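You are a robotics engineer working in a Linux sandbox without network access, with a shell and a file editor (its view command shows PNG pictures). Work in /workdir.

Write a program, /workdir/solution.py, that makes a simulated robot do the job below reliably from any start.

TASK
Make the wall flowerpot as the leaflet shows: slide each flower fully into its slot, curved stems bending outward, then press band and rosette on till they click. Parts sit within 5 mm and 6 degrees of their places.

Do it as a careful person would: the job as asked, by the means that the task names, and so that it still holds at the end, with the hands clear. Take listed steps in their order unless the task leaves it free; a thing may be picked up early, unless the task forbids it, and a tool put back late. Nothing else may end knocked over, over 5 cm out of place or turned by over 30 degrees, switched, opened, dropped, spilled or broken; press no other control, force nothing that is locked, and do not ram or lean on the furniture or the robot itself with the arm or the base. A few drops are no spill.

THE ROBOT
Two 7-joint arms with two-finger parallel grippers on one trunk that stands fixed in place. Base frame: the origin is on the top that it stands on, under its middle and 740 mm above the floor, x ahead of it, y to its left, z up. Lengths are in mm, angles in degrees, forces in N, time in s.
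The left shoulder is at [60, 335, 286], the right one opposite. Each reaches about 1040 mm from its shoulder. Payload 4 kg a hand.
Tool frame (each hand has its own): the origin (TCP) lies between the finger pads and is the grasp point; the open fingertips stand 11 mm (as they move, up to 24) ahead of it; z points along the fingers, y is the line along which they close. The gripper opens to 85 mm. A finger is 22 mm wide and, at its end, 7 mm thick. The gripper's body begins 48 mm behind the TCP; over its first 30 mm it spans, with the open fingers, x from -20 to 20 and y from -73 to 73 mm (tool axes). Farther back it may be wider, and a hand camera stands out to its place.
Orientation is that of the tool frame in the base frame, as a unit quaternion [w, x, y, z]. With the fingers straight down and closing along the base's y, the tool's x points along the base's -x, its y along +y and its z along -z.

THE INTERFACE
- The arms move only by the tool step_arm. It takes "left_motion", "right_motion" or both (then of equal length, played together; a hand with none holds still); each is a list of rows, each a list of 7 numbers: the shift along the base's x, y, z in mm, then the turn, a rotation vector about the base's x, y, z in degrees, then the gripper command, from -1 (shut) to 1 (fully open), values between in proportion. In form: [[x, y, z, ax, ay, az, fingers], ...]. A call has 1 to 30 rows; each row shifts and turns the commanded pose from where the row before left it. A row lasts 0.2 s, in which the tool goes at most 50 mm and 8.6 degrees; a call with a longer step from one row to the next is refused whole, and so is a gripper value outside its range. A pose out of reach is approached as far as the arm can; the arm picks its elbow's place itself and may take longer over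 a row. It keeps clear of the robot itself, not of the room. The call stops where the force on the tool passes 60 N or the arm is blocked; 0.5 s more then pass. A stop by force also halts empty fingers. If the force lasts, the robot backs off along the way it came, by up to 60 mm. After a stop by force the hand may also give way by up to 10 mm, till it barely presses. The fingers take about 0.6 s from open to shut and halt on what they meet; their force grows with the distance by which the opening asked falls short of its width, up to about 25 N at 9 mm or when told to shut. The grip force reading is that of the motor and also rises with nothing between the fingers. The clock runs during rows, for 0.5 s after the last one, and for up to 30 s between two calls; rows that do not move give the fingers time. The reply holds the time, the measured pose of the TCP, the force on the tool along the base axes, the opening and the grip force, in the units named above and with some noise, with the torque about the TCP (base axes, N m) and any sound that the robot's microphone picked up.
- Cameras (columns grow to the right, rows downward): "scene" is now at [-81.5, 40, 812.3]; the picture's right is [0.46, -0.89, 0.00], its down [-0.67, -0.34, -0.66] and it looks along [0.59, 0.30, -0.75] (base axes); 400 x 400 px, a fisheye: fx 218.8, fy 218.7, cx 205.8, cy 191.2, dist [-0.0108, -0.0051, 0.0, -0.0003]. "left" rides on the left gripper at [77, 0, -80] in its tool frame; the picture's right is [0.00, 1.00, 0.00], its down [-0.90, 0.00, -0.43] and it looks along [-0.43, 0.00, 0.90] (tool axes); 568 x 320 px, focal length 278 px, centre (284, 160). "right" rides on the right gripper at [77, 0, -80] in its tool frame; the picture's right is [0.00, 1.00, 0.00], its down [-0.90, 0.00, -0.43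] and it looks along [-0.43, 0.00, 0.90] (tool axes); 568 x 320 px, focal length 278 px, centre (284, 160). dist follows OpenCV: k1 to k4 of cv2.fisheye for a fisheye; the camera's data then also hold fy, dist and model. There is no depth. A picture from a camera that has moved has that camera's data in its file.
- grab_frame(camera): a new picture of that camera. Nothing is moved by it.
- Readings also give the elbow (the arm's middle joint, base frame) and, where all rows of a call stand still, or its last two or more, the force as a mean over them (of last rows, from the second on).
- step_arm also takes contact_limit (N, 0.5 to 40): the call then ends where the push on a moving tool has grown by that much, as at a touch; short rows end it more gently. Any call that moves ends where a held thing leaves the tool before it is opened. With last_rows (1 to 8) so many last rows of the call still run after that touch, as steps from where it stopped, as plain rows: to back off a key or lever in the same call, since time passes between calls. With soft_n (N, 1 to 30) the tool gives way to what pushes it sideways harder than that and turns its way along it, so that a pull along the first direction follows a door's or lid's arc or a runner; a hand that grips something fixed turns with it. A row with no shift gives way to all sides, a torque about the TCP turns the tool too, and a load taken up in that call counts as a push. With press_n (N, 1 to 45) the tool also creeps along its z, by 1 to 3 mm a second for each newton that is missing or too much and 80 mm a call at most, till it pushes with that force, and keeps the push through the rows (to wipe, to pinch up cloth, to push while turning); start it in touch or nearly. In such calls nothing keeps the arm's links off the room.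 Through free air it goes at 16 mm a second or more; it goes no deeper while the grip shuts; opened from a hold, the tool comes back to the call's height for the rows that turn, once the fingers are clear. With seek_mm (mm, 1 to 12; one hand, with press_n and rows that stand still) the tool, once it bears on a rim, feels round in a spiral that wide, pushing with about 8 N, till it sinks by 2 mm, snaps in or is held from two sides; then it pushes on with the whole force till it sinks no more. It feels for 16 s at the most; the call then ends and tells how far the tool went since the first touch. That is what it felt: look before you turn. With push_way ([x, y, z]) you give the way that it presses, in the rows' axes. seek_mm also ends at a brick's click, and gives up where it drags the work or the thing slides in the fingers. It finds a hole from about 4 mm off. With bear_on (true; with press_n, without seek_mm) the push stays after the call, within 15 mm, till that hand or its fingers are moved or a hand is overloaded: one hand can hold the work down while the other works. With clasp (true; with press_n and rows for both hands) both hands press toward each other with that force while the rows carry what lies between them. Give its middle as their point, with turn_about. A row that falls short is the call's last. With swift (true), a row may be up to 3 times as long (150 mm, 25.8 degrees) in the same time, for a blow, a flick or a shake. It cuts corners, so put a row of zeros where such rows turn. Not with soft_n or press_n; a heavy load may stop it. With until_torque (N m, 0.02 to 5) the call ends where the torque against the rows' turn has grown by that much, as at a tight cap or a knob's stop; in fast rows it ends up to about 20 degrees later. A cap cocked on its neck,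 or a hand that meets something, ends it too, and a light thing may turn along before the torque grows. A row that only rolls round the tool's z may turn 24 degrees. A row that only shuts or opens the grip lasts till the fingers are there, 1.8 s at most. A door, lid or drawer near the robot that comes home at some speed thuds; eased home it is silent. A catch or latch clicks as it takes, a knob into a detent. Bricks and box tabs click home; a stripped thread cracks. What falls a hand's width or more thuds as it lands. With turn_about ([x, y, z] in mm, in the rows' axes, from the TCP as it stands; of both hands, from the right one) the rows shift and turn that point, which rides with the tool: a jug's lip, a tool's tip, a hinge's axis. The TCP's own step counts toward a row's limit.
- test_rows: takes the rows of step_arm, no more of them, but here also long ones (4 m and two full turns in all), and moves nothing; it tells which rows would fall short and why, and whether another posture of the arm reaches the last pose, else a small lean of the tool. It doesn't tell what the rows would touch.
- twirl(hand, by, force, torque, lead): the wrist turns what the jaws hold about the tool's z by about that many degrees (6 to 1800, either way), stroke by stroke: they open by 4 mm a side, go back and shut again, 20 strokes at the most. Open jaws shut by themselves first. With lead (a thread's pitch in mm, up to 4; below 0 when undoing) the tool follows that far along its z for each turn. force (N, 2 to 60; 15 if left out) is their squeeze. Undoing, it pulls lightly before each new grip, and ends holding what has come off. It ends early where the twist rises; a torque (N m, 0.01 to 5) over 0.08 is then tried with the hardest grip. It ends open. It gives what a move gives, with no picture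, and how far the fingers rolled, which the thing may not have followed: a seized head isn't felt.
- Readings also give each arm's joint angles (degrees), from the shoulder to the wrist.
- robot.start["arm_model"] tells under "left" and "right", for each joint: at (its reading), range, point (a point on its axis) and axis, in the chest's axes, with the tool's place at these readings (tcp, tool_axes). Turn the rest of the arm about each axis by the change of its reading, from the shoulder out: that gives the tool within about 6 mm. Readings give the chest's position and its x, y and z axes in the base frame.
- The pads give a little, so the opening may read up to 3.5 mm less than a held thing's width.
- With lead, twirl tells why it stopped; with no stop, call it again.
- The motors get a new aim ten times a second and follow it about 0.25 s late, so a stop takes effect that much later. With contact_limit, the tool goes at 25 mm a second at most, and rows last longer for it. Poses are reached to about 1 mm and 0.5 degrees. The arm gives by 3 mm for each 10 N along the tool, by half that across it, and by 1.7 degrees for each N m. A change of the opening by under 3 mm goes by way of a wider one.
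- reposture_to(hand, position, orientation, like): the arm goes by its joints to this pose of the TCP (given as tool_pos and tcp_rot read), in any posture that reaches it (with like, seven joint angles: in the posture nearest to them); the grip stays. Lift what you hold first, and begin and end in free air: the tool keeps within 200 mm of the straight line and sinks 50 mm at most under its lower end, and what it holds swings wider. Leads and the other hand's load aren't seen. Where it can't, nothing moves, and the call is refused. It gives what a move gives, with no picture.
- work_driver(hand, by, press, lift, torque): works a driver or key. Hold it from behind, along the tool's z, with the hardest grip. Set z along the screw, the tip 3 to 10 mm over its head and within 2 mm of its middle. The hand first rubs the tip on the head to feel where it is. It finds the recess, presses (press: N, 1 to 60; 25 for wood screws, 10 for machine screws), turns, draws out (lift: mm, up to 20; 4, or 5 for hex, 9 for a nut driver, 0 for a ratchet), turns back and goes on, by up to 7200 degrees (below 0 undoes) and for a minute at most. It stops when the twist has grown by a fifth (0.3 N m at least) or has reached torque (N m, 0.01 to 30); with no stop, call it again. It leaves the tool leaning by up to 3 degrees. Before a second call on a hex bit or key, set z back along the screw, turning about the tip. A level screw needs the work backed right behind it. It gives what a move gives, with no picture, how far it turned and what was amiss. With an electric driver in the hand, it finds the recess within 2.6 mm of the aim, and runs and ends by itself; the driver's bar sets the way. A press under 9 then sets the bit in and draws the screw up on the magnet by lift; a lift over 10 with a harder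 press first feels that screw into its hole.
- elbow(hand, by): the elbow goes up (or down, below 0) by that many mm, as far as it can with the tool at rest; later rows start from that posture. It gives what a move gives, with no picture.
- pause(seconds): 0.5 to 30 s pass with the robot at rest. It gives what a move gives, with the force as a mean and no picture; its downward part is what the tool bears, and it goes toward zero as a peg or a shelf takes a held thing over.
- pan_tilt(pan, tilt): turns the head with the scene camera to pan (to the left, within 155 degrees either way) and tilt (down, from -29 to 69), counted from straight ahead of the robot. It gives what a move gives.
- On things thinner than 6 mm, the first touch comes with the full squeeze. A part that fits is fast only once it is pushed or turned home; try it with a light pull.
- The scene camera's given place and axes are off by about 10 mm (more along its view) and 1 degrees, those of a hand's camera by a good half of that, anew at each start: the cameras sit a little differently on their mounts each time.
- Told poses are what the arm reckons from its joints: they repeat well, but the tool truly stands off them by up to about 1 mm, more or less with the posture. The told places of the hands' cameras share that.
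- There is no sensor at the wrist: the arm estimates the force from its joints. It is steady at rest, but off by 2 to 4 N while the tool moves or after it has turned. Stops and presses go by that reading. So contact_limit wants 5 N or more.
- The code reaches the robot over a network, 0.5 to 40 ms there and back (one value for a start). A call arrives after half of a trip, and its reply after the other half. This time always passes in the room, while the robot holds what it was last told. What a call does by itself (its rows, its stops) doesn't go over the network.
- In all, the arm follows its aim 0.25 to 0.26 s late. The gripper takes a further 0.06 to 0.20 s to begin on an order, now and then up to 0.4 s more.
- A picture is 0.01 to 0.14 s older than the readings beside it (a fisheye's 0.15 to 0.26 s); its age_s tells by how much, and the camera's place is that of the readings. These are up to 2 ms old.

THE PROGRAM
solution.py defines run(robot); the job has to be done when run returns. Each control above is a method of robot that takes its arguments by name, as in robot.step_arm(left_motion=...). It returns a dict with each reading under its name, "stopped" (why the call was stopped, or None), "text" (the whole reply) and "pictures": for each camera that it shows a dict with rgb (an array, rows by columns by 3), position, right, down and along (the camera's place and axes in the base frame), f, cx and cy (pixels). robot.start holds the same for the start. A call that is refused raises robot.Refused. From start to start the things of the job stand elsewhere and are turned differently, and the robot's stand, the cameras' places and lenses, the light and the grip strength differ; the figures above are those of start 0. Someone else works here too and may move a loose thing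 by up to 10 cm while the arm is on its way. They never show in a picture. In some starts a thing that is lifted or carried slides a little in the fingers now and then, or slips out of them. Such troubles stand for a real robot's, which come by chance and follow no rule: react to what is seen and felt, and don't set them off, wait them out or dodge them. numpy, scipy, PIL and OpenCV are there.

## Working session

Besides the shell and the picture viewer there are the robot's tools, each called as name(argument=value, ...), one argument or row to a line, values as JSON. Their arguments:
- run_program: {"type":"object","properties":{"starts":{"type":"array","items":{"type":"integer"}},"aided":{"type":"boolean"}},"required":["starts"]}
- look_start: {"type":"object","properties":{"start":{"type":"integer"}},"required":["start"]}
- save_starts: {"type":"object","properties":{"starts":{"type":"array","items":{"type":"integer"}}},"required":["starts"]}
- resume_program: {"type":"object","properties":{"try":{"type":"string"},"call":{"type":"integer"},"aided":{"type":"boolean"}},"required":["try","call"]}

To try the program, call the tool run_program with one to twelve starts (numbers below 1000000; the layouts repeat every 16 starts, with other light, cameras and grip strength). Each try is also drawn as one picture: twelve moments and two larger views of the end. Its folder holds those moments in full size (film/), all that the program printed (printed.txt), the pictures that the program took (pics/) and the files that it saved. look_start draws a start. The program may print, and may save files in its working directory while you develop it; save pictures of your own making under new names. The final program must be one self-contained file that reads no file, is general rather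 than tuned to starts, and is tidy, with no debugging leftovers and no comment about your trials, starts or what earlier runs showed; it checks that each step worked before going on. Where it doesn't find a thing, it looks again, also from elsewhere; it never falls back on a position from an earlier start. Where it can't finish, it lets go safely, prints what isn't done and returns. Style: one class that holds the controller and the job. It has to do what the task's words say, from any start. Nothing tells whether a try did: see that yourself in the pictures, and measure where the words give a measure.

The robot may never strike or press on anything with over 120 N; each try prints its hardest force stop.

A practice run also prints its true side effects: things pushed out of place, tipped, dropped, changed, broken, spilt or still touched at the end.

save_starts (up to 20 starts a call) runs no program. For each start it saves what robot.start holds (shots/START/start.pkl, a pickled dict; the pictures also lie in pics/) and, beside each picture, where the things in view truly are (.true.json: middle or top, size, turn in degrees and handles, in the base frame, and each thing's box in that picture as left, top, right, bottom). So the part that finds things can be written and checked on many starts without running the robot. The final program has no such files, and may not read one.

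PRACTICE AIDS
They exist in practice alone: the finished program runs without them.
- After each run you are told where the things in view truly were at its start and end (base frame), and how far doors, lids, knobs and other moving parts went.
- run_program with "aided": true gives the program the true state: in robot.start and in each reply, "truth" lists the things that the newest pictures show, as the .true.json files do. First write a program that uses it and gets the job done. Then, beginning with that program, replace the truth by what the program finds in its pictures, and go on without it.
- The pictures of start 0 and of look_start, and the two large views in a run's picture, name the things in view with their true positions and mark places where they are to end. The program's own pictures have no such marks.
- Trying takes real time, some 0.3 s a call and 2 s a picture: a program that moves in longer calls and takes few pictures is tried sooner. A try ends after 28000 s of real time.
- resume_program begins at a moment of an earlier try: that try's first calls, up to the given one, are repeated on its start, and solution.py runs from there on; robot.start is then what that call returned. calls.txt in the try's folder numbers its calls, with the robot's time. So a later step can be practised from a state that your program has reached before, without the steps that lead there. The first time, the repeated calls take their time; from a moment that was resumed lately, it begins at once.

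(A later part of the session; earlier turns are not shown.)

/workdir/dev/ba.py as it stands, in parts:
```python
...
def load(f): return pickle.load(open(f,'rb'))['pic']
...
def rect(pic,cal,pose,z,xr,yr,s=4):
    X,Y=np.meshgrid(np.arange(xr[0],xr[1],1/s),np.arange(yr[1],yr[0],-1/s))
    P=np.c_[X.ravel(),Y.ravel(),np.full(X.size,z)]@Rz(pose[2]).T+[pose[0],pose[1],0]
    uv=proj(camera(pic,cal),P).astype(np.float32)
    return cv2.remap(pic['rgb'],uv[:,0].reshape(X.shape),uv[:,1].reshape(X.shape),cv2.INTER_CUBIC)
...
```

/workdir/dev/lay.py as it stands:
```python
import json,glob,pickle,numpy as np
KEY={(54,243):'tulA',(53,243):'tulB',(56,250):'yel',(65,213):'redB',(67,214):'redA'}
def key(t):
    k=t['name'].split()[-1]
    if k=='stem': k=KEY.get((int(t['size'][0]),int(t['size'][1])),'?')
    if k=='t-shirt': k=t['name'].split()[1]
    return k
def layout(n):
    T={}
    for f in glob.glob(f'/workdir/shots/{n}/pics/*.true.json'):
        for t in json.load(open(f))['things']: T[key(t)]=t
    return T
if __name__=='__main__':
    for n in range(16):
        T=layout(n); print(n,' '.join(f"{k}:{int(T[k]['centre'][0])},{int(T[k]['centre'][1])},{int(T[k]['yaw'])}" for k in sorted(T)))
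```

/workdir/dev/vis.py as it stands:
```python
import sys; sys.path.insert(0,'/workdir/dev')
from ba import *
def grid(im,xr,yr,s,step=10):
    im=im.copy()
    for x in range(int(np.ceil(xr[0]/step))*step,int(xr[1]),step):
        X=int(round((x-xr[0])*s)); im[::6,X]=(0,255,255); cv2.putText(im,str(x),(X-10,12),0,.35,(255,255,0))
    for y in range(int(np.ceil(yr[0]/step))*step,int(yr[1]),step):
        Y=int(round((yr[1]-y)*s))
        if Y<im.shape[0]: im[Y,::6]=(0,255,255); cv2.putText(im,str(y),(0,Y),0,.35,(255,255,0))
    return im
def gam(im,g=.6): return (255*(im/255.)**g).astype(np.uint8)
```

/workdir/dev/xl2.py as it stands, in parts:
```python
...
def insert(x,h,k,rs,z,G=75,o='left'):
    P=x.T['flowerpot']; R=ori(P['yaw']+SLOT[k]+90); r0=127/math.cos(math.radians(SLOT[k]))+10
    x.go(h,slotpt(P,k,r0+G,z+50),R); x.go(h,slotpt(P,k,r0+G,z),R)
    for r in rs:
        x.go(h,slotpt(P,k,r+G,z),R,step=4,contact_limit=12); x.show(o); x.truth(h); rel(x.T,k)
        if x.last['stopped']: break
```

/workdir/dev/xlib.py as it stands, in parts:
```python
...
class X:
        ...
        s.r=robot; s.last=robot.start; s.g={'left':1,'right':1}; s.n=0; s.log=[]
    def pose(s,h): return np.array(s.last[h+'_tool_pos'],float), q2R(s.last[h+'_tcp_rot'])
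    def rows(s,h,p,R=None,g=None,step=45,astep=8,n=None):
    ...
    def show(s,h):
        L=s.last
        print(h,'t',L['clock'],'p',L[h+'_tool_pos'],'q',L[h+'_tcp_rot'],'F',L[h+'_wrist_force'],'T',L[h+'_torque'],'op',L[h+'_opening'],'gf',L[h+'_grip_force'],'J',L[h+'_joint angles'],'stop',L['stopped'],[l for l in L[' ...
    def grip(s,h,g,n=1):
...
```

View /tmp/m.png

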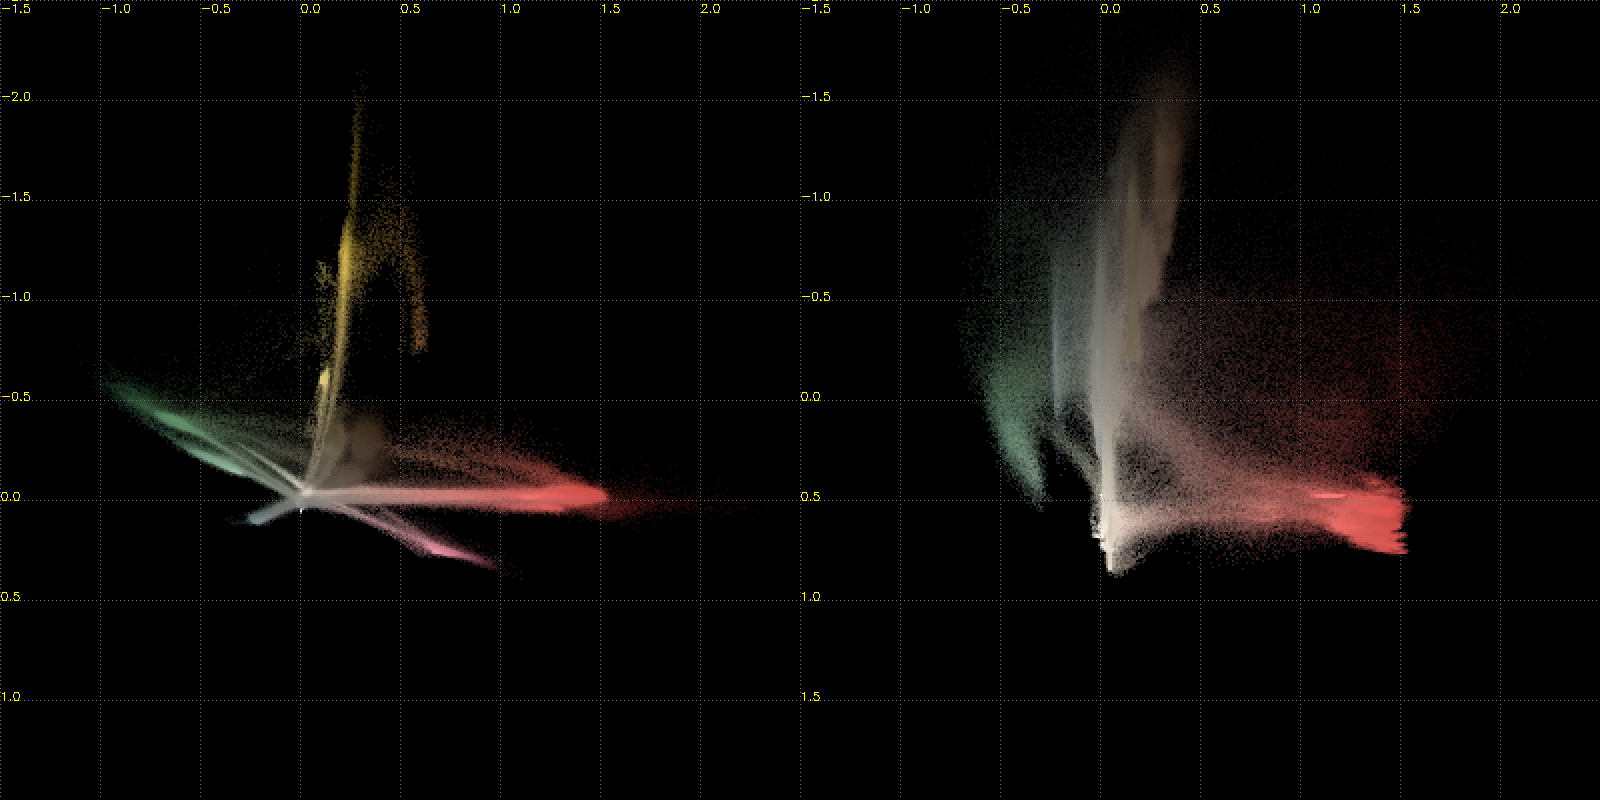

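```bash
cd /workdir; cat > /tmp/dg.py <<'E'
import sys; sys.path.insert(0,'/workdir/dev')
from vis import *
from lay import layout
T=layout(2); cal=np.load('dev/v2.npy')
t=T['band']; xr,yr=(-100,100),(-22,22)
a=grid(gam(rect(load('runs/005_start2/s16.pkl'),cal,[*t['centre'][:2],t['yaw']],12.7,xr,yr,8)),xr,yr,8)
t=T['rosette']; xr,yr=(-25,25),(-25,25)
b=[grid(gam(rect(load(f),cal,[*t['centre'][:2],t['yaw']],z,xr,yr,8)),xr,yr,8) for f,z in (('runs/005_start2/s17.pkl',12.7),('runs/005_start2/s17.pkl',16.7),('runs/005_start2/s05.pkl',12.7),('runs/005_start2/s09.pkl',12.7))]
t=T['flowerpot']; xr,yr=(-100,100),(-30,62)
c=grid(gam(rect(load('runs/005_start2/c04.pkl'),cal,cal[10:13],29.7,xr,yr,8)),xr,yr,8)
cv2.imwrite('/tmp/m.png',np.vstack([a,np.hstack(b),c])[:,:,::-1])
E
python3 /tmp/dg.py
```

```text
(no output)
```

View /tmp/m.png

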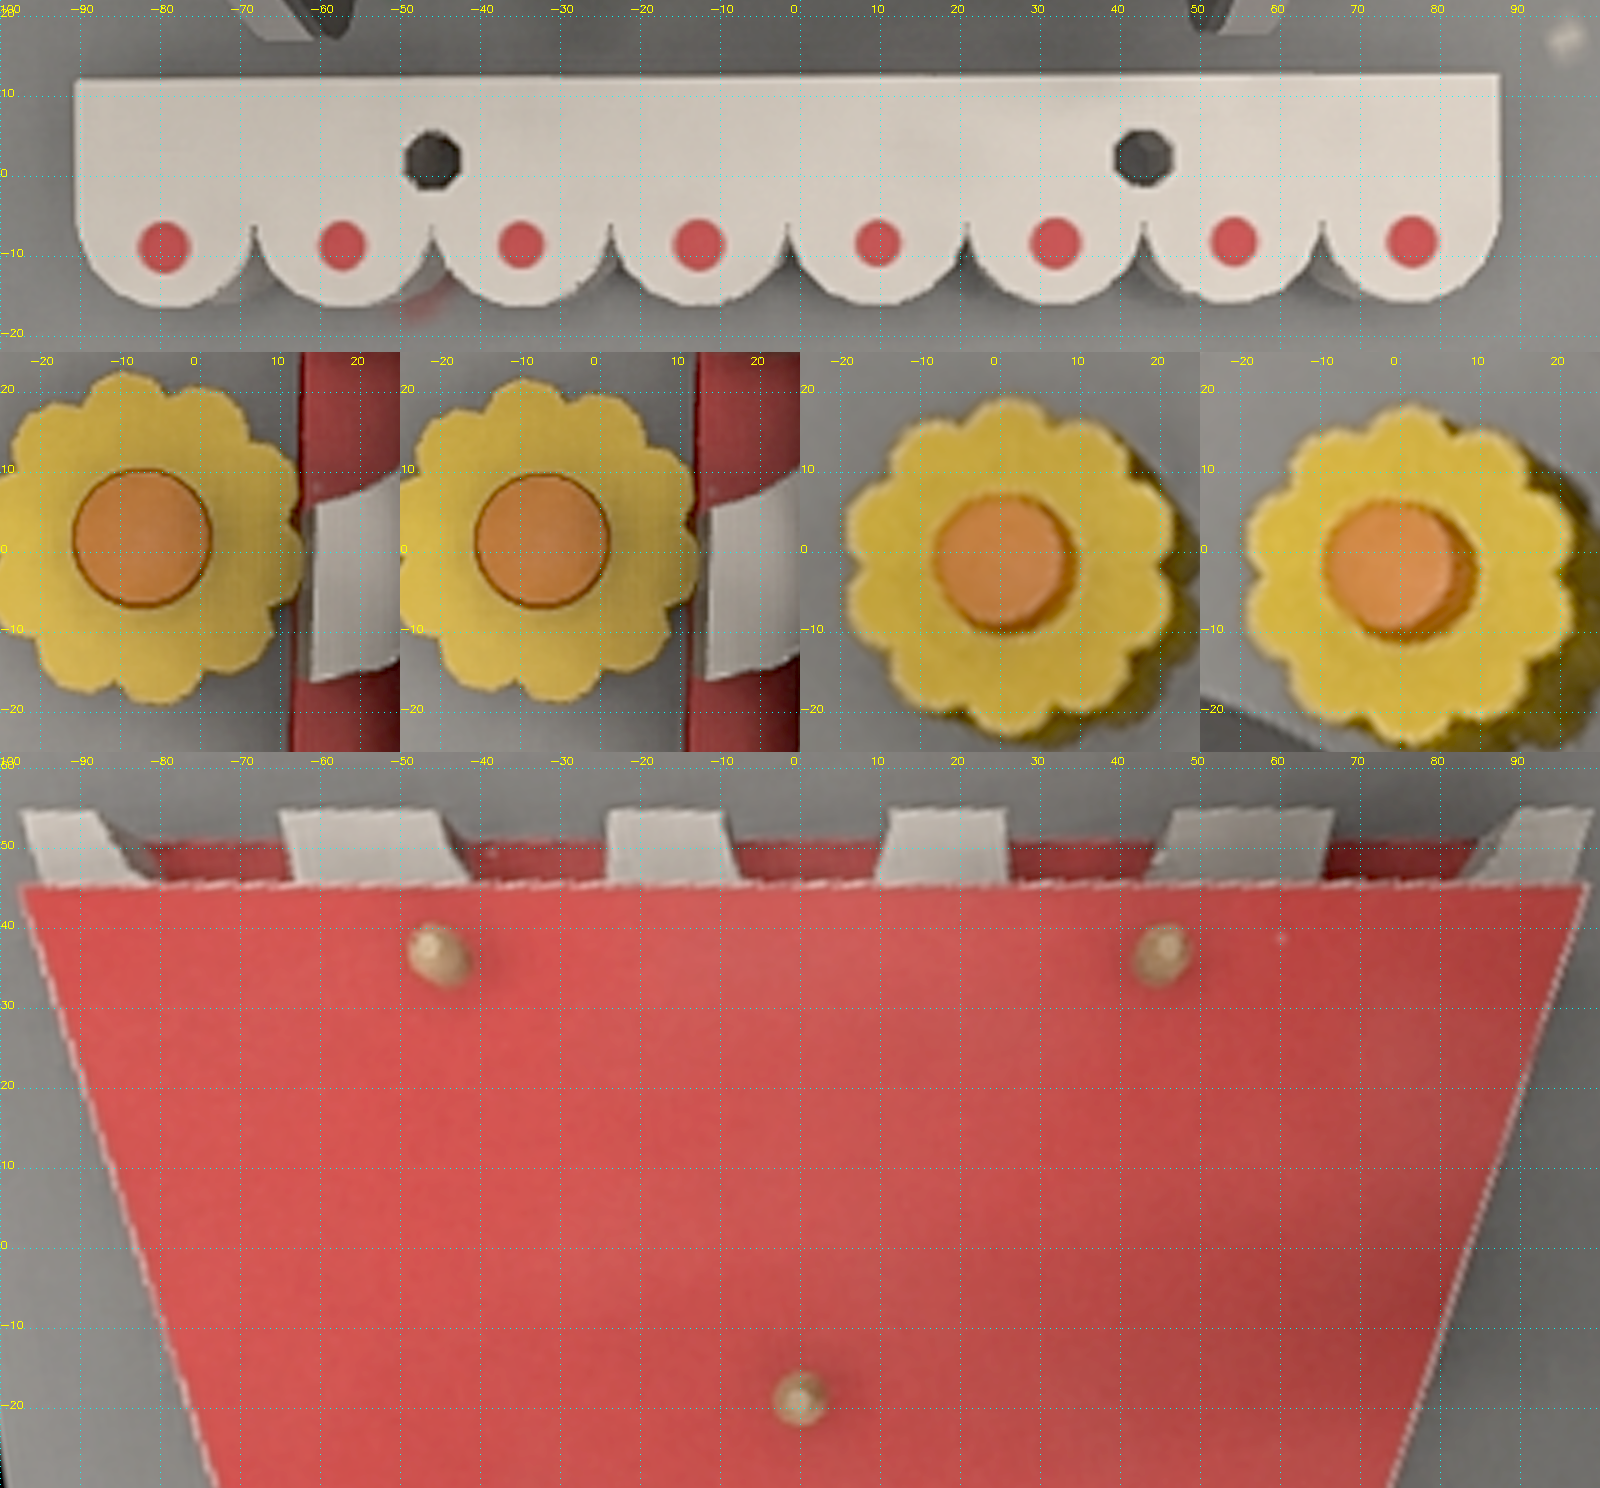

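```bash
cd /workdir; python3 - <<'E'
import cv2,numpy as np
a=[cv2.resize(cv2.imread(f'/tmp/lf{k}.png')[1020:1460,590:1110],None,fx=1.6,fy=1.6,interpolation=cv2.INTER_CUBIC) for k in (5,6)]
cv2.imwrite('/tmp/m.png',np.hstack(a))
E
```

```text
(no output)
```

View /tmp/m.png

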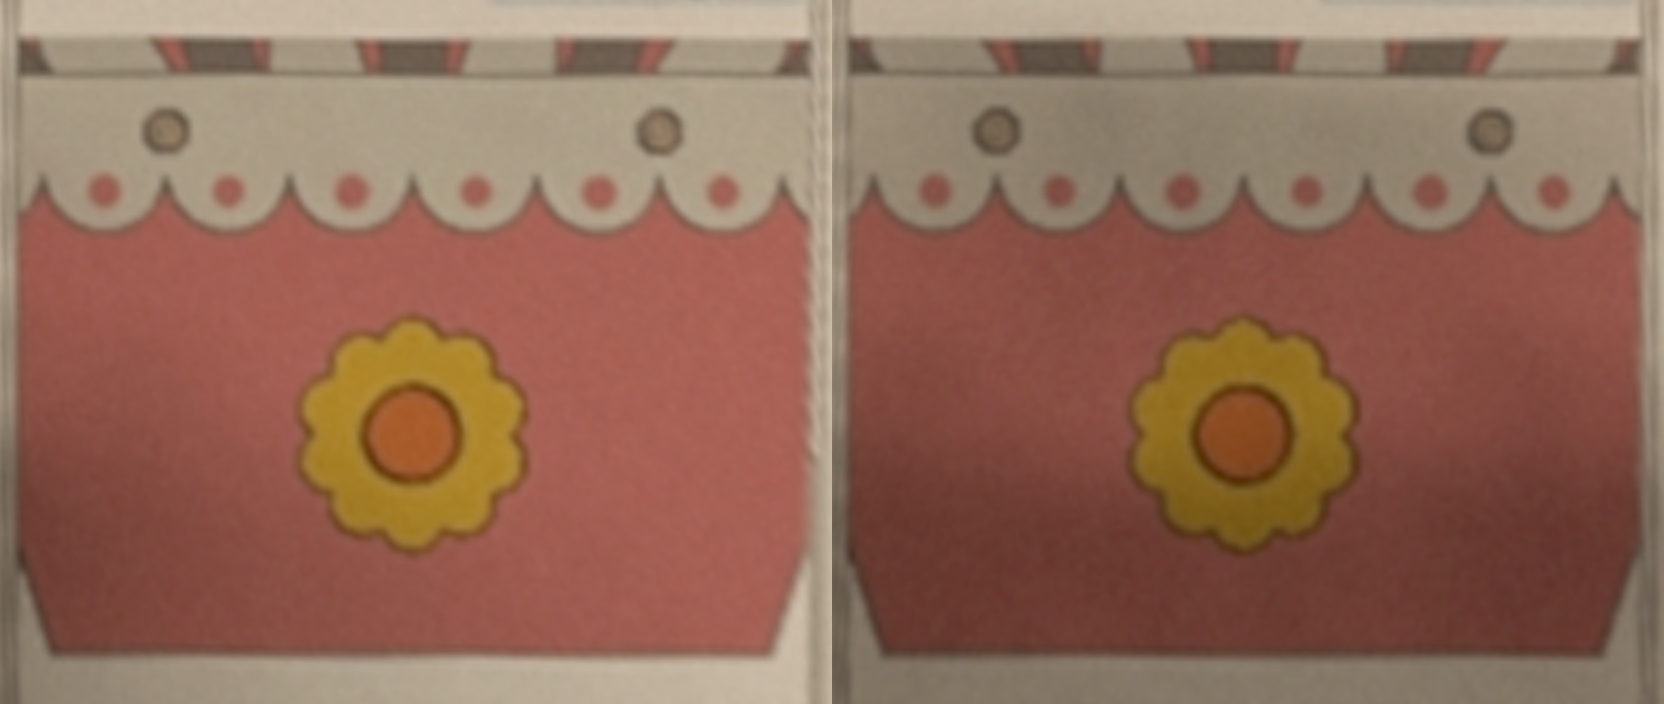

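```bash
cd /workdir; mkdir -p src; cat > src/a_shapes.py <<'E'
"""Assembles the wall flowerpot: five flowers into their slots, then band and rosette.

Lengths are in mm and angles in degrees. A pose on the table is (x, y, heading).
"""
import cv2
import numpy as np
from scipy import ndimage
from scipy.optimize import least_squares
from scipy.sparse.csgraph import dijkstra
from scipy.spatial import cKDTree
from scipy.spatial.transform import Rotation


# ---------------------------------------------------------------- plane geometry

def wrap(angle, period=360):
    return (angle + period / 2) % period - period / 2


def placed(points, pose):
    """Points (n, 2 or 3) of a part at one pose, or at each of an array of poses."""
    points, pose = np.asarray(points, float), np.asarray(pose, float)[..., None, :]
    cos, sin = np.cos(np.radians(pose[..., 2])), np.sin(np.radians(pose[..., 2]))
    columns = [pose[..., 0] + cos * points[:, 0] - sin * points[:, 1],
               pose[..., 1] + sin * points[:, 0] + cos * points[:, 1]]
    if points.shape[1] == 3:
        columns.append(np.broadcast_to(points[:, 2], columns[0].shape))
    return np.stack(columns, -1)


def compose(pose, local):
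    """A pose given in the frame of another (or of an array of others), in the base frame."""
    pose = np.asarray(pose, float)
    return np.concatenate([placed([local[:2]], pose)[..., 0, :], wrap(pose[..., 2:] + local[2])], -1)


def relative(frame, pose):
    """A pose as seen from a frame."""
    x, y = placed([np.subtract(pose[:2], frame[:2])], (0, 0, -frame[2]))[0]
    return np.array([x, y, wrap(pose[2] - frame[2])])


def lattice(*axes):
    return np.stack(np.meshgrid(*axes, indexing="ij"), -1).reshape(-1, len(axes)).astype(float)


def circle(x, y, radius):
    angles = np.radians(np.arange(0, 360, 30))
    return np.c_[x + radius * np.cos(angles), y + radius * np.sin(angles)]


def both_sides(half):
    """An outline from its half on the left of the x axis."""
    return np.array(half + [(x, -y) for x, y in half[::-1] if y], float)


def depth_in(outline, points):
    """How far points lie inside an outline; negative outside."""
    contour = outline.astype(np.float32)
    return np.array([cv2.pointPolygonTest(contour, (float(x), float(y)), True) for x, y in points[:, :2]])


# ---------------------------------------------------------------- the kit

OTHER, TABLE, RED, PINK, YELLOW, ORANGE, GREEN, BROWN, WHITE, BLACK, HIDDEN = range(11)

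ASTER = both_sides([(0, 15.5), (11, 22), (23, 24), (39, 27.5), (22, 15), (46, 14), (26, 5), (50, 0)])
TULIP = both_sides([(0, 14.7), (6, 20.5), (19, 24), (34, 25), (54.7, 23), (48.5, 15.8), (55.3, 7.6), (50.8, 0)])
CALYX = both_sides([(-44, 5), (-18, 7.5), (0, 14.5)])
LEAF = np.array([(0, 6), (2, 13), (8, 20), (18, 24), (30, 25.5), (26.5, 17), (21, 10), (15, 6)])


def flower(colour, head, head_pose, bend, leaf_at, side):
    """Slabs (colour, outline, bottom, top) of a flower: origin at its tip, x along the shank.

    side is 1 or -1 for a stem that bends left or right, 0 for the straight one.
    """
    spine = np.array([(5, 0), (80, 0)] + bend, float)
    slabs = [(colour, placed(head, head_pose), 0, 22),
             (GREEN, placed(CALYX, head_pose), 0, 22),
             (BROWN, np.vstack([spine + (0, 6), spine[::-1] - (0, 6)]), 7, 19)]
    slabs += [(GREEN, (LEAF + (leaf_at, 0)) * (1, s), 13, 17) for s in ((1,) if side else (1, -1))]
    return [(c, outline * (1, side or 1), bottom, top) for c, outline, bottom, top in slabs]


def band():
    """Slabs of the band: origin between its holes, x toward its straight edge."""
    middles = np.arange(77, -78, -22)
    arc = np.radians(np.arange(90, 270, 30))
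    scallops = [(-6.9 + 11 * np.cos(a), y + 11 * np.sin(a)) for y in middles for a in arc]
    outline = np.array(scallops + [(-6.9, -88), (10.3, -88), (10.3, 88)])
    return ([(WHITE, outline, None, 12)] + [(RED, circle(-10.5, y, 3.1), 12, 12) for y in middles]
            + [(BLACK, circle(0, y, 3.6), 12, 12) for y in (44, -44)])


def rosette():
    """Slabs of the rosette: a petal points along x."""
    angles = np.radians(np.arange(0, 360, 6))
    radius = 18 + 3 * np.abs(np.cos(5 * angles))
    return [(YELLOW, np.c_[radius * np.cos(angles), radius * np.sin(angles)], 0, 12),
            (ORANGE, circle(0, 0, 8.8), 12, 16)]


def model(slabs):
    """What the vision and the planner need of a part: sample points on its faces and edges."""
    spots, halo, rim, body = [], [], [], []
    for index, (colour, outline, bottom, top) in enumerate(slabs):
        others = slabs[:index] + slabs[index + 1:]
        area = cv2.contourArea(outline.astype(np.float32), True)
        pitch = np.clip(np.sqrt(abs(area)) / 7, 1.5, 8)
        grid = lattice(*[np.arange(low + pitch / 2, high, pitch) for low, high in zip(outline.min(0), outline.max(0))])
        keep = depth_in(outline, grid) > 1.2
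        for _, other, _, height in slabs[index + 1:]:
            keep &= (depth_in(other, grid) < -1) | (height < top)
        spots += [(x, y, top, colour) for x, y in grid[keep]]
        sides = np.roll(outline, -1, 0) - outline
        lengths = np.linalg.norm(sides, axis=1)
        ends = np.cumsum(lengths)
        marks = np.arange(1, ends[-1], np.clip(ends[-1] / 60, 2.2, 5))
        k = np.searchsorted(ends, marks)
        along = sides[k] / lengths[k, None]
        points = outline[k] + along * (marks - ends[k] + lengths[k])[:, None]
        normals = np.sign(area) * along[:, ::-1] * (1, -1)
        low, high = np.full(len(k), np.nan if bottom is None else bottom, float), np.full(len(k), top)
        for _, other, _, height in others:
            low[depth_in(other, points + 1.5 * normals) > 0] = height
        visible = ~(low > top)
        rim.append(np.c_[points, normals, low, high, np.full(len(k), colour)][visible])
        outside = points + 5 * normals
        halo.append(np.c_[outside, high, np.full(len(k), colour)][depth_in(outline, outside) < -4][::2])
        body.append(np.vstack([points[::2], grid[keep][::3]]))
    spots = np.array(spots)
    colours, group, counts = np.unique(spots[:, 3], return_inverse=True, return_counts=True)
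    return {"spots": spots, "weight": 1 / np.sqrt(counts[group]), "halo": np.vstack(halo), "rim": np.vstack(rim),
            "body": np.vstack(body), "colour": slabs[0][0], "top": slabs[0][3],
            "anchor": spots[spots[:, 3] == slabs[0][0], :2].mean(0),
            "area": cv2.contourArea(slabs[0][1].astype(np.float32))}


TULIP_STEM = (PINK, TULIP, (186.5, 12, 12.5), [(110, 1.2), (144, 3.4)], 91)
ASTER_STEM = (RED, ASTER, (163.7, 17.8, 22.7), [(102, 1.7), (122, 4.6)], 91)
PARTS = {
    "pot": model([(RED, both_sides([(-57.3, 63.8), (45.4, 97.8)]), 29, 29)]),
    "yellow aster": model(flower(YELLOW, ASTER, (200.3, 0, 0), [(156.3, 0)], 103, 0)),
    "left tulip": model(flower(*TULIP_STEM, 1)),
    "right tulip": model(flower(*TULIP_STEM, -1)),
    "left aster": model(flower(*ASTER_STEM, 1)),
    "right aster": model(flower(*ASTER_STEM, -1)),
    "band": model(band()),
    "rosette": model(rosette()),
}
E
cat > src/b_vision.py <<'E'


# ---------------------------------------------------------------- vision

def aimed(view, mount):
    """The view with the error of the camera's mount (shift, rotation vector) taken into account."""
    eye, axes = view["told"]
    return dict(view, eye=eye + axes @ mount[:3],
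                axes=axes @ Rotation.from_rotvec(mount[3:], degrees=True).as_matrix())


def project(view, points):
    local = (points - view["eye"]) @ view["axes"]
    return local[..., :2] / np.maximum(local[..., 2:], 1) * view["f"] + view["centre"]


def unproject(view, pixels, height):
    """Where the rays through pixels meet a level plane."""
    rays = np.c_[(pixels - view["centre"]) / view["f"], np.ones(len(pixels))] @ view["axes"].T
    return view["eye"] + rays * ((height - view["eye"][2]) / np.minimum(rays[:, 2], -0.05))[:, None]


def label_at(view, pixels):
    rows, columns = view["label"].shape
    u, v = np.rint(pixels[..., 0]).astype(int), np.rint(pixels[..., 1]).astype(int)
    inside = (u >= 0) & (u < columns) & (v >= 0) & (v < rows)
    return np.where(inside, view["label"][np.clip(v, 0, rows - 1), np.clip(u, 0, columns - 1)], HIDDEN)


def colour_labels(rgb, pixels_per_mm):
    """Names each pixel's colour, with the grey of the table as the neutral point."""
    log = np.log(rgb + 6)
    a, b, light = log[..., 0] - log[..., 1], log[..., 2] - log[..., 1], log[..., 1]
    grey = (np.abs(a - 0.02) < 0.13) & (np.abs(b + 0.08) < 0.11) & (light > 3.9)
    a0, b0, light0 = [np.median(c[grey]) for c in (a, b, light)] if grey.sum() > 3000 else (0.02, -0.08, 4.6)
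    hue, saturation = np.degrees(np.arctan2(b - b0, a - a0)), np.hypot(a - a0, b - b0)

    def relief(operation, size):
        return cv2.morphologyEx(light, operation, np.ones((int(size * pixels_per_mm) | 1,) * 2, np.uint8))

    label = np.full(light.shape, OTHER, np.uint8)
    label[(saturation < 0.08) & (np.abs(light - light0 + 0.2) < 0.5)] = TABLE
    label[(relief(cv2.MORPH_BLACKHAT, 14) > 0.55) & (saturation < 0.7)] = BLACK
    label[(hue > -55) & (hue < -8) & (saturation > 0.13) & (saturation < 0.7) & (light < light0 - 0.2)] = BROWN
    label[(relief(cv2.MORPH_TOPHAT, 50) > 0.25) & (saturation < 0.3) & (light > light0 + 0.15)] = WHITE
    for colour, low, high, least in ((RED, -20, 9, 0.5), (PINK, 9, 40, 0.35), (YELLOW, -105, -69, 0.6),
                                     (ORANGE, -69, -40, 0.75), (GREEN, -180, -120, 0.2)):
        label[(hue > low) & (hue <= high) & (saturation > least)] = colour
    return label


def fingertips(opening):
    """How far the fingertips stand ahead of the TCP."""
    return 24.2 - 13.2 * (opening / 85) ** 2.4


def make_view(picture, mount, tool, opening):
    """A hand camera's picture with its geometry and colour labels; the fingers are masked out."""
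    axes = Rotation.from_matrix(np.array([picture[k] for k in ("right", "down", "along")]).T).as_matrix()
    view = aimed({"told": (np.array(picture["position"], float), axes), "f": picture["f"],
                  "centre": np.array([picture["cx"], picture["cy"]]) - 0.5,
                  "rgb": cv2.GaussianBlur(picture["rgb"].astype(np.float32), (0, 0), 0.7)}, mount)
    view["label"] = colour_labels(view["rgb"], view["f"] * -axes[2, 2] / (view["eye"][2] - 20))
    inner, tip = opening / 2 - 1, fingertips(opening) + 1
    pad = [(x, y, z) for x in (-12, 12) for y, z in ((inner, tip), (inner + 9, tip), (inner, tip - 60),
                                                     (inner + 17, tip - 25), (inner + 24, tip - 60))]
    links = [(x, y, z) for x in (-20, 20) for y, z in ((inner + 4, tip - 42), (inner + 25, tip - 42), (5, -60), (75, -60))]
    for corners in (pad, links):
        for side in (1, -1):
            pixels = project(view, tool[0] + (np.array(corners) * (1, side, 1)) @ tool[1].T)
            cv2.fillConvexPoly(view["label"], cv2.convexHull(np.rint(pixels).astype(np.int32)), HIDDEN)
    return view


def agreement(view, name, poses, lift=0):
    """For each pose: how well the part's colours agree with the picture, and how much of it is in view."""
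    part = PARTS[name]
    found = label_at(view, project(view, placed(part["spots"][:, :3] + (0, 0, lift), poses)))
    found = np.where((found == BROWN) & (part["spots"][:, 3] == BLACK), BLACK, found)
    seen = (found != HIDDEN) @ part["weight"]
    hits = (found == part["spots"][:, 3]) @ part["weight"]
    around = label_at(view, project(view, placed(part["halo"][:, :3] + (0, 0, lift), poses)))
    spill = (around == part["halo"][:, 3]).sum(-1) / np.maximum((around != HIDDEN).sum(-1), 10)
    total = part["weight"].sum()
    return hits / np.maximum(seen, 0.3 * total) - 0.5 * spill, seen / total


def find_edges(view, name, pose, reach, lift=0):
    """Looks across the part's outline for its edges. Rows: pixel, model point, normal, height."""
    rim = PARTS[name]["rim"]
    points, normals = placed(rim[:, :2], pose), placed(rim[:, 2:4], (0, 0, pose[2]))
    facing = ((view["eye"][:2] - points) * normals).sum(1) > 0
    height = np.where(facing, rim[:, 4], rim[:, 5]) + lift
    usable = ~np.isnan(height)
    rim, points, normals, height = rim[usable], points[usable], normals[usable], height[usable]
    pixels = project(view, np.c_[points, height])
    across = (project(view, np.c_[points + normals[:, ::-1] * (-1, 1), height]) - pixels)[:, ::-1] * (1, -1)
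    across /= np.maximum(np.linalg.norm(across, axis=1, keepdims=True), 1e-6)
    scale = ((project(view, np.c_[points + normals, height]) - pixels) * across).sum(1)
    across *= np.sign(scale)[:, None]
    span = np.maximum(reach * np.abs(scale), 2.0)
    steps = np.arange(-np.ceil(min(span.max(), 40)) - 3, np.ceil(min(span.max(), 40)) + 3.1, 0.5)
    line = (pixels[:, None] + steps[:, None] * across[:, None]).astype(np.float32)
    profile = cv2.remap(view["rgb"], line[..., 0], line[..., 1], cv2.INTER_LINEAR, borderMode=cv2.BORDER_REPLICATE)
    slope = np.linalg.norm(np.roll(profile, -2, 1) - np.roll(profile, 2, 1), axis=2)
    found = label_at(view, line)
    found = np.where((found == BROWN) & (rim[:, 6:] == BLACK), BLACK, found)
    inner, outer = np.roll(found, 4, 1), np.roll(found, -4, 1)
    good = ((inner == rim[:, 6:]) & (outer != rim[:, 6:]) & (outer != HIDDEN) & (np.abs(steps) <= span[:, None])
            & (slope >= np.roll(slope, 1, 1)) & (slope > np.roll(slope, -1, 1)) & (slope > 10))
    best = (good * slope * np.exp(-(steps / span[:, None]) ** 2)).argmax(1)
    k = np.flatnonzero(good.any(1))
    before, peak, after = (slope[k, best[k] + d] for d in (-1, 0, 1))
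    offset = steps[best[k]] + 0.25 * (before - after) / (before - 2 * peak + after)
    return np.c_[pixels[k] + offset[:, None] * across[k], rim[k, :4], height[k]]


def edge_errors(view, edges, pose):
    """Distance of each found edge from the model's, and its derivative by the pose."""
    seen = unproject(view, edges[:, :2], edges[:, 6])[:, :2]
    points, normals = placed(edges[:, 2:4], pose), placed(edges[:, 4:6], (0, 0, pose[2]))
    turn = np.radians(edges[:, 2] * edges[:, 5] - edges[:, 3] * edges[:, 4])
    return ((seen - points) * normals).sum(1), np.c_[normals, turn]


def refine(view, name, pose, lift=0, reaches=(6, 3, 1.5, 1.5)):
    """Fits a part's outline to the picture, starting from a pose near the true one."""
    pose, spread = np.array(pose, float), np.inf
    for reach in reaches:
        edges = find_edges(view, name, pose, reach, lift)
        if len(edges) < 12:
            break
        for _ in range(3):
            errors, slopes = edge_errors(view, edges, pose)
            weighted = slopes.T / (1 + (errors / (0.3 * reach)) ** 2)
            inverse = np.linalg.inv(weighted @ slopes + np.diag([0.05, 0.05, 0.01]))
            pose += inverse @ weighted @ errors
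        distance = np.linalg.norm(view["eye"] - (*compose(pose, (*PARTS[name]["anchor"], 0))[:2], lift))
        spread = np.sqrt(inverse[0, 0] + inverse[1, 1]) * distance / view["f"]
    score, seen = agreement(view, name, pose, lift)
    return {"pose": pose, "score": score, "seen": seen, "spread": spread, "edges": edges}


def search(view, name, centre, headings, shifts, lift=0):
    """The best fit of a part whose main colour patch lies near a point."""
    anchor = (*-PARTS[name]["anchor"], 0)
    tried = lattice(centre[0] + shifts, centre[1] + shifts, headings)
    best = tried[agreement(view, name, compose(tried, anchor), lift)[0].argmax()]
    tried = best + lattice(np.arange(-3, 4, 1.5), np.arange(-3, 4, 1.5), np.arange(-3, 4, 1.5))
    scores = agreement(view, name, compose(tried, anchor), lift)[0]
    return refine(view, name, compose(tried[scores > scores.max() - 0.02].mean(0), anchor), lift)


def detect(view, names):
    """Finds parts that lie on the table, by their main colour patch: {name: fit}."""
    fits = {}
    for colour in {PARTS[name]["colour"] for name in names}:
        mask = np.isin(view["label"], (YELLOW, ORANGE) if colour == YELLOW else colour).astype(np.uint8)
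        for contour in cv2.findContours(mask, cv2.RETR_EXTERNAL, cv2.CHAIN_APPROX_SIMPLE)[0]:
            if cv2.contourArea(contour) < 40:
                continue
            rivals = []
            for name in (n for n in names if PARTS[n]["colour"] == colour):
                outline = unproject(view, contour[:, 0].astype(float), PARTS[name]["top"])
                moments = cv2.moments(outline[:, :2].astype(np.float32))
                if 0.4 < moments["m00"] / PARTS[name]["area"] < 2.4:
                    centre = np.array([moments["m10"], moments["m01"]]) / moments["m00"]
                    headings = np.arange(0, 36 if name == "rosette" else 360, 4)
                    shifts = np.arange(-16, 17, 8) if name == "pot" else np.arange(-5, 6, 5)
                    rivals.append((search(view, name, centre, headings, shifts), name))
            if rivals:
                fit, name = max(rivals, key=lambda rival: rival[0]["score"])
                if fit["score"] > fits.get(name, {"score": 0.3})["score"]:
                    fits[name] = fit
    return fits
E
cat > dev/t.py <<'E'
import sys,glob,pickle,time,os,types
sys.path.insert(0,'/workdir/dev')
for f in sorted(glob.glob('/workdir/src/[a-y]_*.py')): exec(compile(open(f).read(),f,'exec'))
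np.set_printoptions(suppress=True,linewidth=200,precision=2)
NAME={'yel':'yellow aster','tulA':'left tulip','tulB':'right tulip','redB':'left aster','redA':'right aster','flowerpot':'pot','band':'band','rosette':'rosette'}
TIPB={'yel':(0,-125),'redB':(26.5,-106.5),'redA':(-27.5,-107),'tulA':(21,-121.5),'tulB':(-20.5,-121.5),'band':(0,3)}
from lay import key as tkey
def true_poses(things):
    out={}
    for t in things or []:
        k=tkey(t)
        if k in NAME: out[NAME[k]]=compose((*t['centre'][:2],t['yaw']),(*TIPB.get(k,(0,0)),90))
    return out
def q2R(q): return Rotation.from_quat([*q[1:],q[0]]).as_matrix()
def loadv(f,mount=np.zeros(6),hand=None):
    d=pickle.load(open(f,'rb')); s=d['state']; p=d['pic']
    h=hand or min(('left','right'),key=lambda h:np.linalg.norm(np.subtract(s[h+'_tool_pos'],p['position'])))
    if isinstance(mount,dict): mount=mount[h]
    v=make_view(p,mount,(np.array(s[h+'_tool_pos']),q2R(s[h+'_tcp_rot'])),s[h+'_opening']); v['hand']=h; v['truth']=true_poses(d.get('truth')); return v
PAL=np.array([(0,0,90),(120,120,120),(255,0,0),(255,100,200),(255,230,0),(255,130,0),(0,200,0),(130,70,20),(255,255,255),(0,0,0),(0,90,90)],np.uint8)
def draw(v,fits={},lab=True,s=1):
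    im=(255*(v['rgb']/255)**.7).astype(np.uint8); im=cv2.resize(im,None,fx=s,fy=s,interpolation=cv2.INTER_CUBIC)
    hid=cv2.resize((v['label']==HIDDEN).astype(np.uint8),None,fx=s,fy=s,interpolation=0); im[cv2.morphologyEx(hid,cv2.MORPH_GRADIENT,np.ones((2,2)))>0]=(0,160,160)
    for n,f in fits.items():
        e=f['edges']; err=edge_errors(v,e,f['pose'])[0] if len(e) else []
        for (x,y),r in zip((e[:,:2]+.5)*s,err): cv2.circle(im,(int(x),int(y)),0 if s<2 else 1,(0,255,255) if abs(r)<.7 else (255,0,255),-1)
        x,y=project(v,np.r_[f['pose'][:2],15])*s
        cv2.putText(im,f"{n[:7]} {f['score']:.2f}",(int(np.clip(x,0,480*s)),int(np.clip(y,10,315*s))),0,.4,(255,255,0))
    return np.hstack([im,cv2.resize(PAL[v['label']],None,fx=s,fy=s,interpolation=0)]) if lab else im
def sheet(ims,cols,out='/tmp/m.png'):
    ims=list(ims); ims+=[ims[0]*0]*(-len(ims)%cols)
    cv2.imwrite(out,np.vstack([np.hstack(ims[i:i+cols]) for i in range(0,len(ims),cols)])[:,:,::-1])
E
cat > /tmp/t1.py <<'E'
exec(open('/workdir/dev/t.py').read())
m=np.load('dev/v2.npy')[:6]; ims=[]
for f,mt in [('012_start1/v1',0*m),('013_start12/v3',0*m),('012_start5/v3',0*m),('005_start2/s09',m),('005_start2/s16',m),('005_start2/s06',m),('010_start2/p008',m),('010_start2/p009',m),('010_start2/p010',m),('005_start2/s17',m)]:
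    v=loadv(f'runs/{f}.pkl',mt); t=time.time(); F=detect(v,list(PARTS)); print(f,round(time.time()-t,2))
    for n,x in F.items(): print('  ',n,round(x['score'],2),round(x['seen'],2),round(x['spread'],2),len(x['edges']),relative(v['truth'][n],x['pose']) if n in v['truth'] else '')
    ims.append(draw(v,F))
sheet(ims,2)
E
python3 /tmp/t1.py
```

```text
012_start1/v1 0.28
   band 0.42 1.0 1.01 41 [-10.39  -4.04  -1.23]
   right aster 0.93 1.0 0.84 124 [-4.13  5.56  0.27]
   pot 0.99 1.0 0.76 106 [-4.08 -1.85 -0.42]
   left tulip 0.87 1.0 0.67 162 [-2.61  9.36 -0.45]
   rosette 0.89 1.0 0.72 82 [ 8.81 -0.18 72.28]
013_start12/v3 0.2
   left aster 0.87 1.0 0.75 143 [ 2.16 -8.87 -0.26]
   pot 0.92 1.0 0.72 69 [ 0.59 -2.17  0.33]
   left tulip 0.8 0.97 0.95 182 [ 0.36 13.15 -0.4 ]
   right tulip 0.91 1.0 0.72 180 [  0.05 -11.9   -0.57]
   rosette 0.91 0.67 0.93 59 [  0.08   1.45 -37.22]
012_start5/v3 0.26
   band 0.3 0.83 3.61 19 [   0.79  -27.82 -179.51]
   right aster 0.55 0.4 inf 11 [ 476.47    0.39 -121.78]
   left aster 0.86 1.0 0.79 153 [ 1.47 -1.49 -0.29]
   pot 0.92 1.0 0.68 92 [0.16 1.01 0.15]
   left tulip 0.82 0.33 11.26 24 [ 361.3  -125.11  130.64]
   yellow aster 0.8 0.9 1.08 157 [ 3.52 -7.67  0.54]
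   rosette 0.94 1.0 0.67 84 [ 5.34  2.05 77.38]
005_start2/s09 0.15
   band 1.0 0.94 0.3 105 [-3.2   2.71  0.27]
   right aster 0.97 0.9 0.38 134 [-0.15  0.56  1.05]
   pot 0.99 0.91 0.34 70 [0.53 0.6  0.89]
   left tulip 0.99 1.0 0.31 194 [-1.9   3.15  0.34]
   rosette 0.95 0.82 0.52 52 [ -2.45  -0.2  -36.17]
005_start2/s16 0.02
   band 1.0 1.0 0.14 160 [-0.87  1.69  0.28]
005_start2/s06 0.11
   right aster 0.97 0.87 0.29 107 [-1.07  1.46  0.55]
   pot 0.74 0.73 0.81 24 [  1.79  24.65 -71.39]
   right tulip 0.81 0.26 inf 4 [100.84 731.14 -76.5 ]
010_start2/p008 0.11
   left aster 0.91 1.0 0.39 153 [-1.47  0.55  0.37]
   pot 0.98 0.91 0.34 72 [-2.51  2.49  0.3 ]
   right tulip 0.74 0.24 0.64 63 [-2.13 -1.51  0.75]
010_start2/p009 0.03
   left aster 0.93 0.93 0.32 128 [-1.84  0.48  0.4 ]
010_start2/p010 0.04
   right aster 0.73 0.29 2.73 6 [-147.69 -247.85   39.37]
005_start2/s17 0.03
   rosette 1.0 1.0 0.13 85 [ -0.51  -1.64 -71.71]
```

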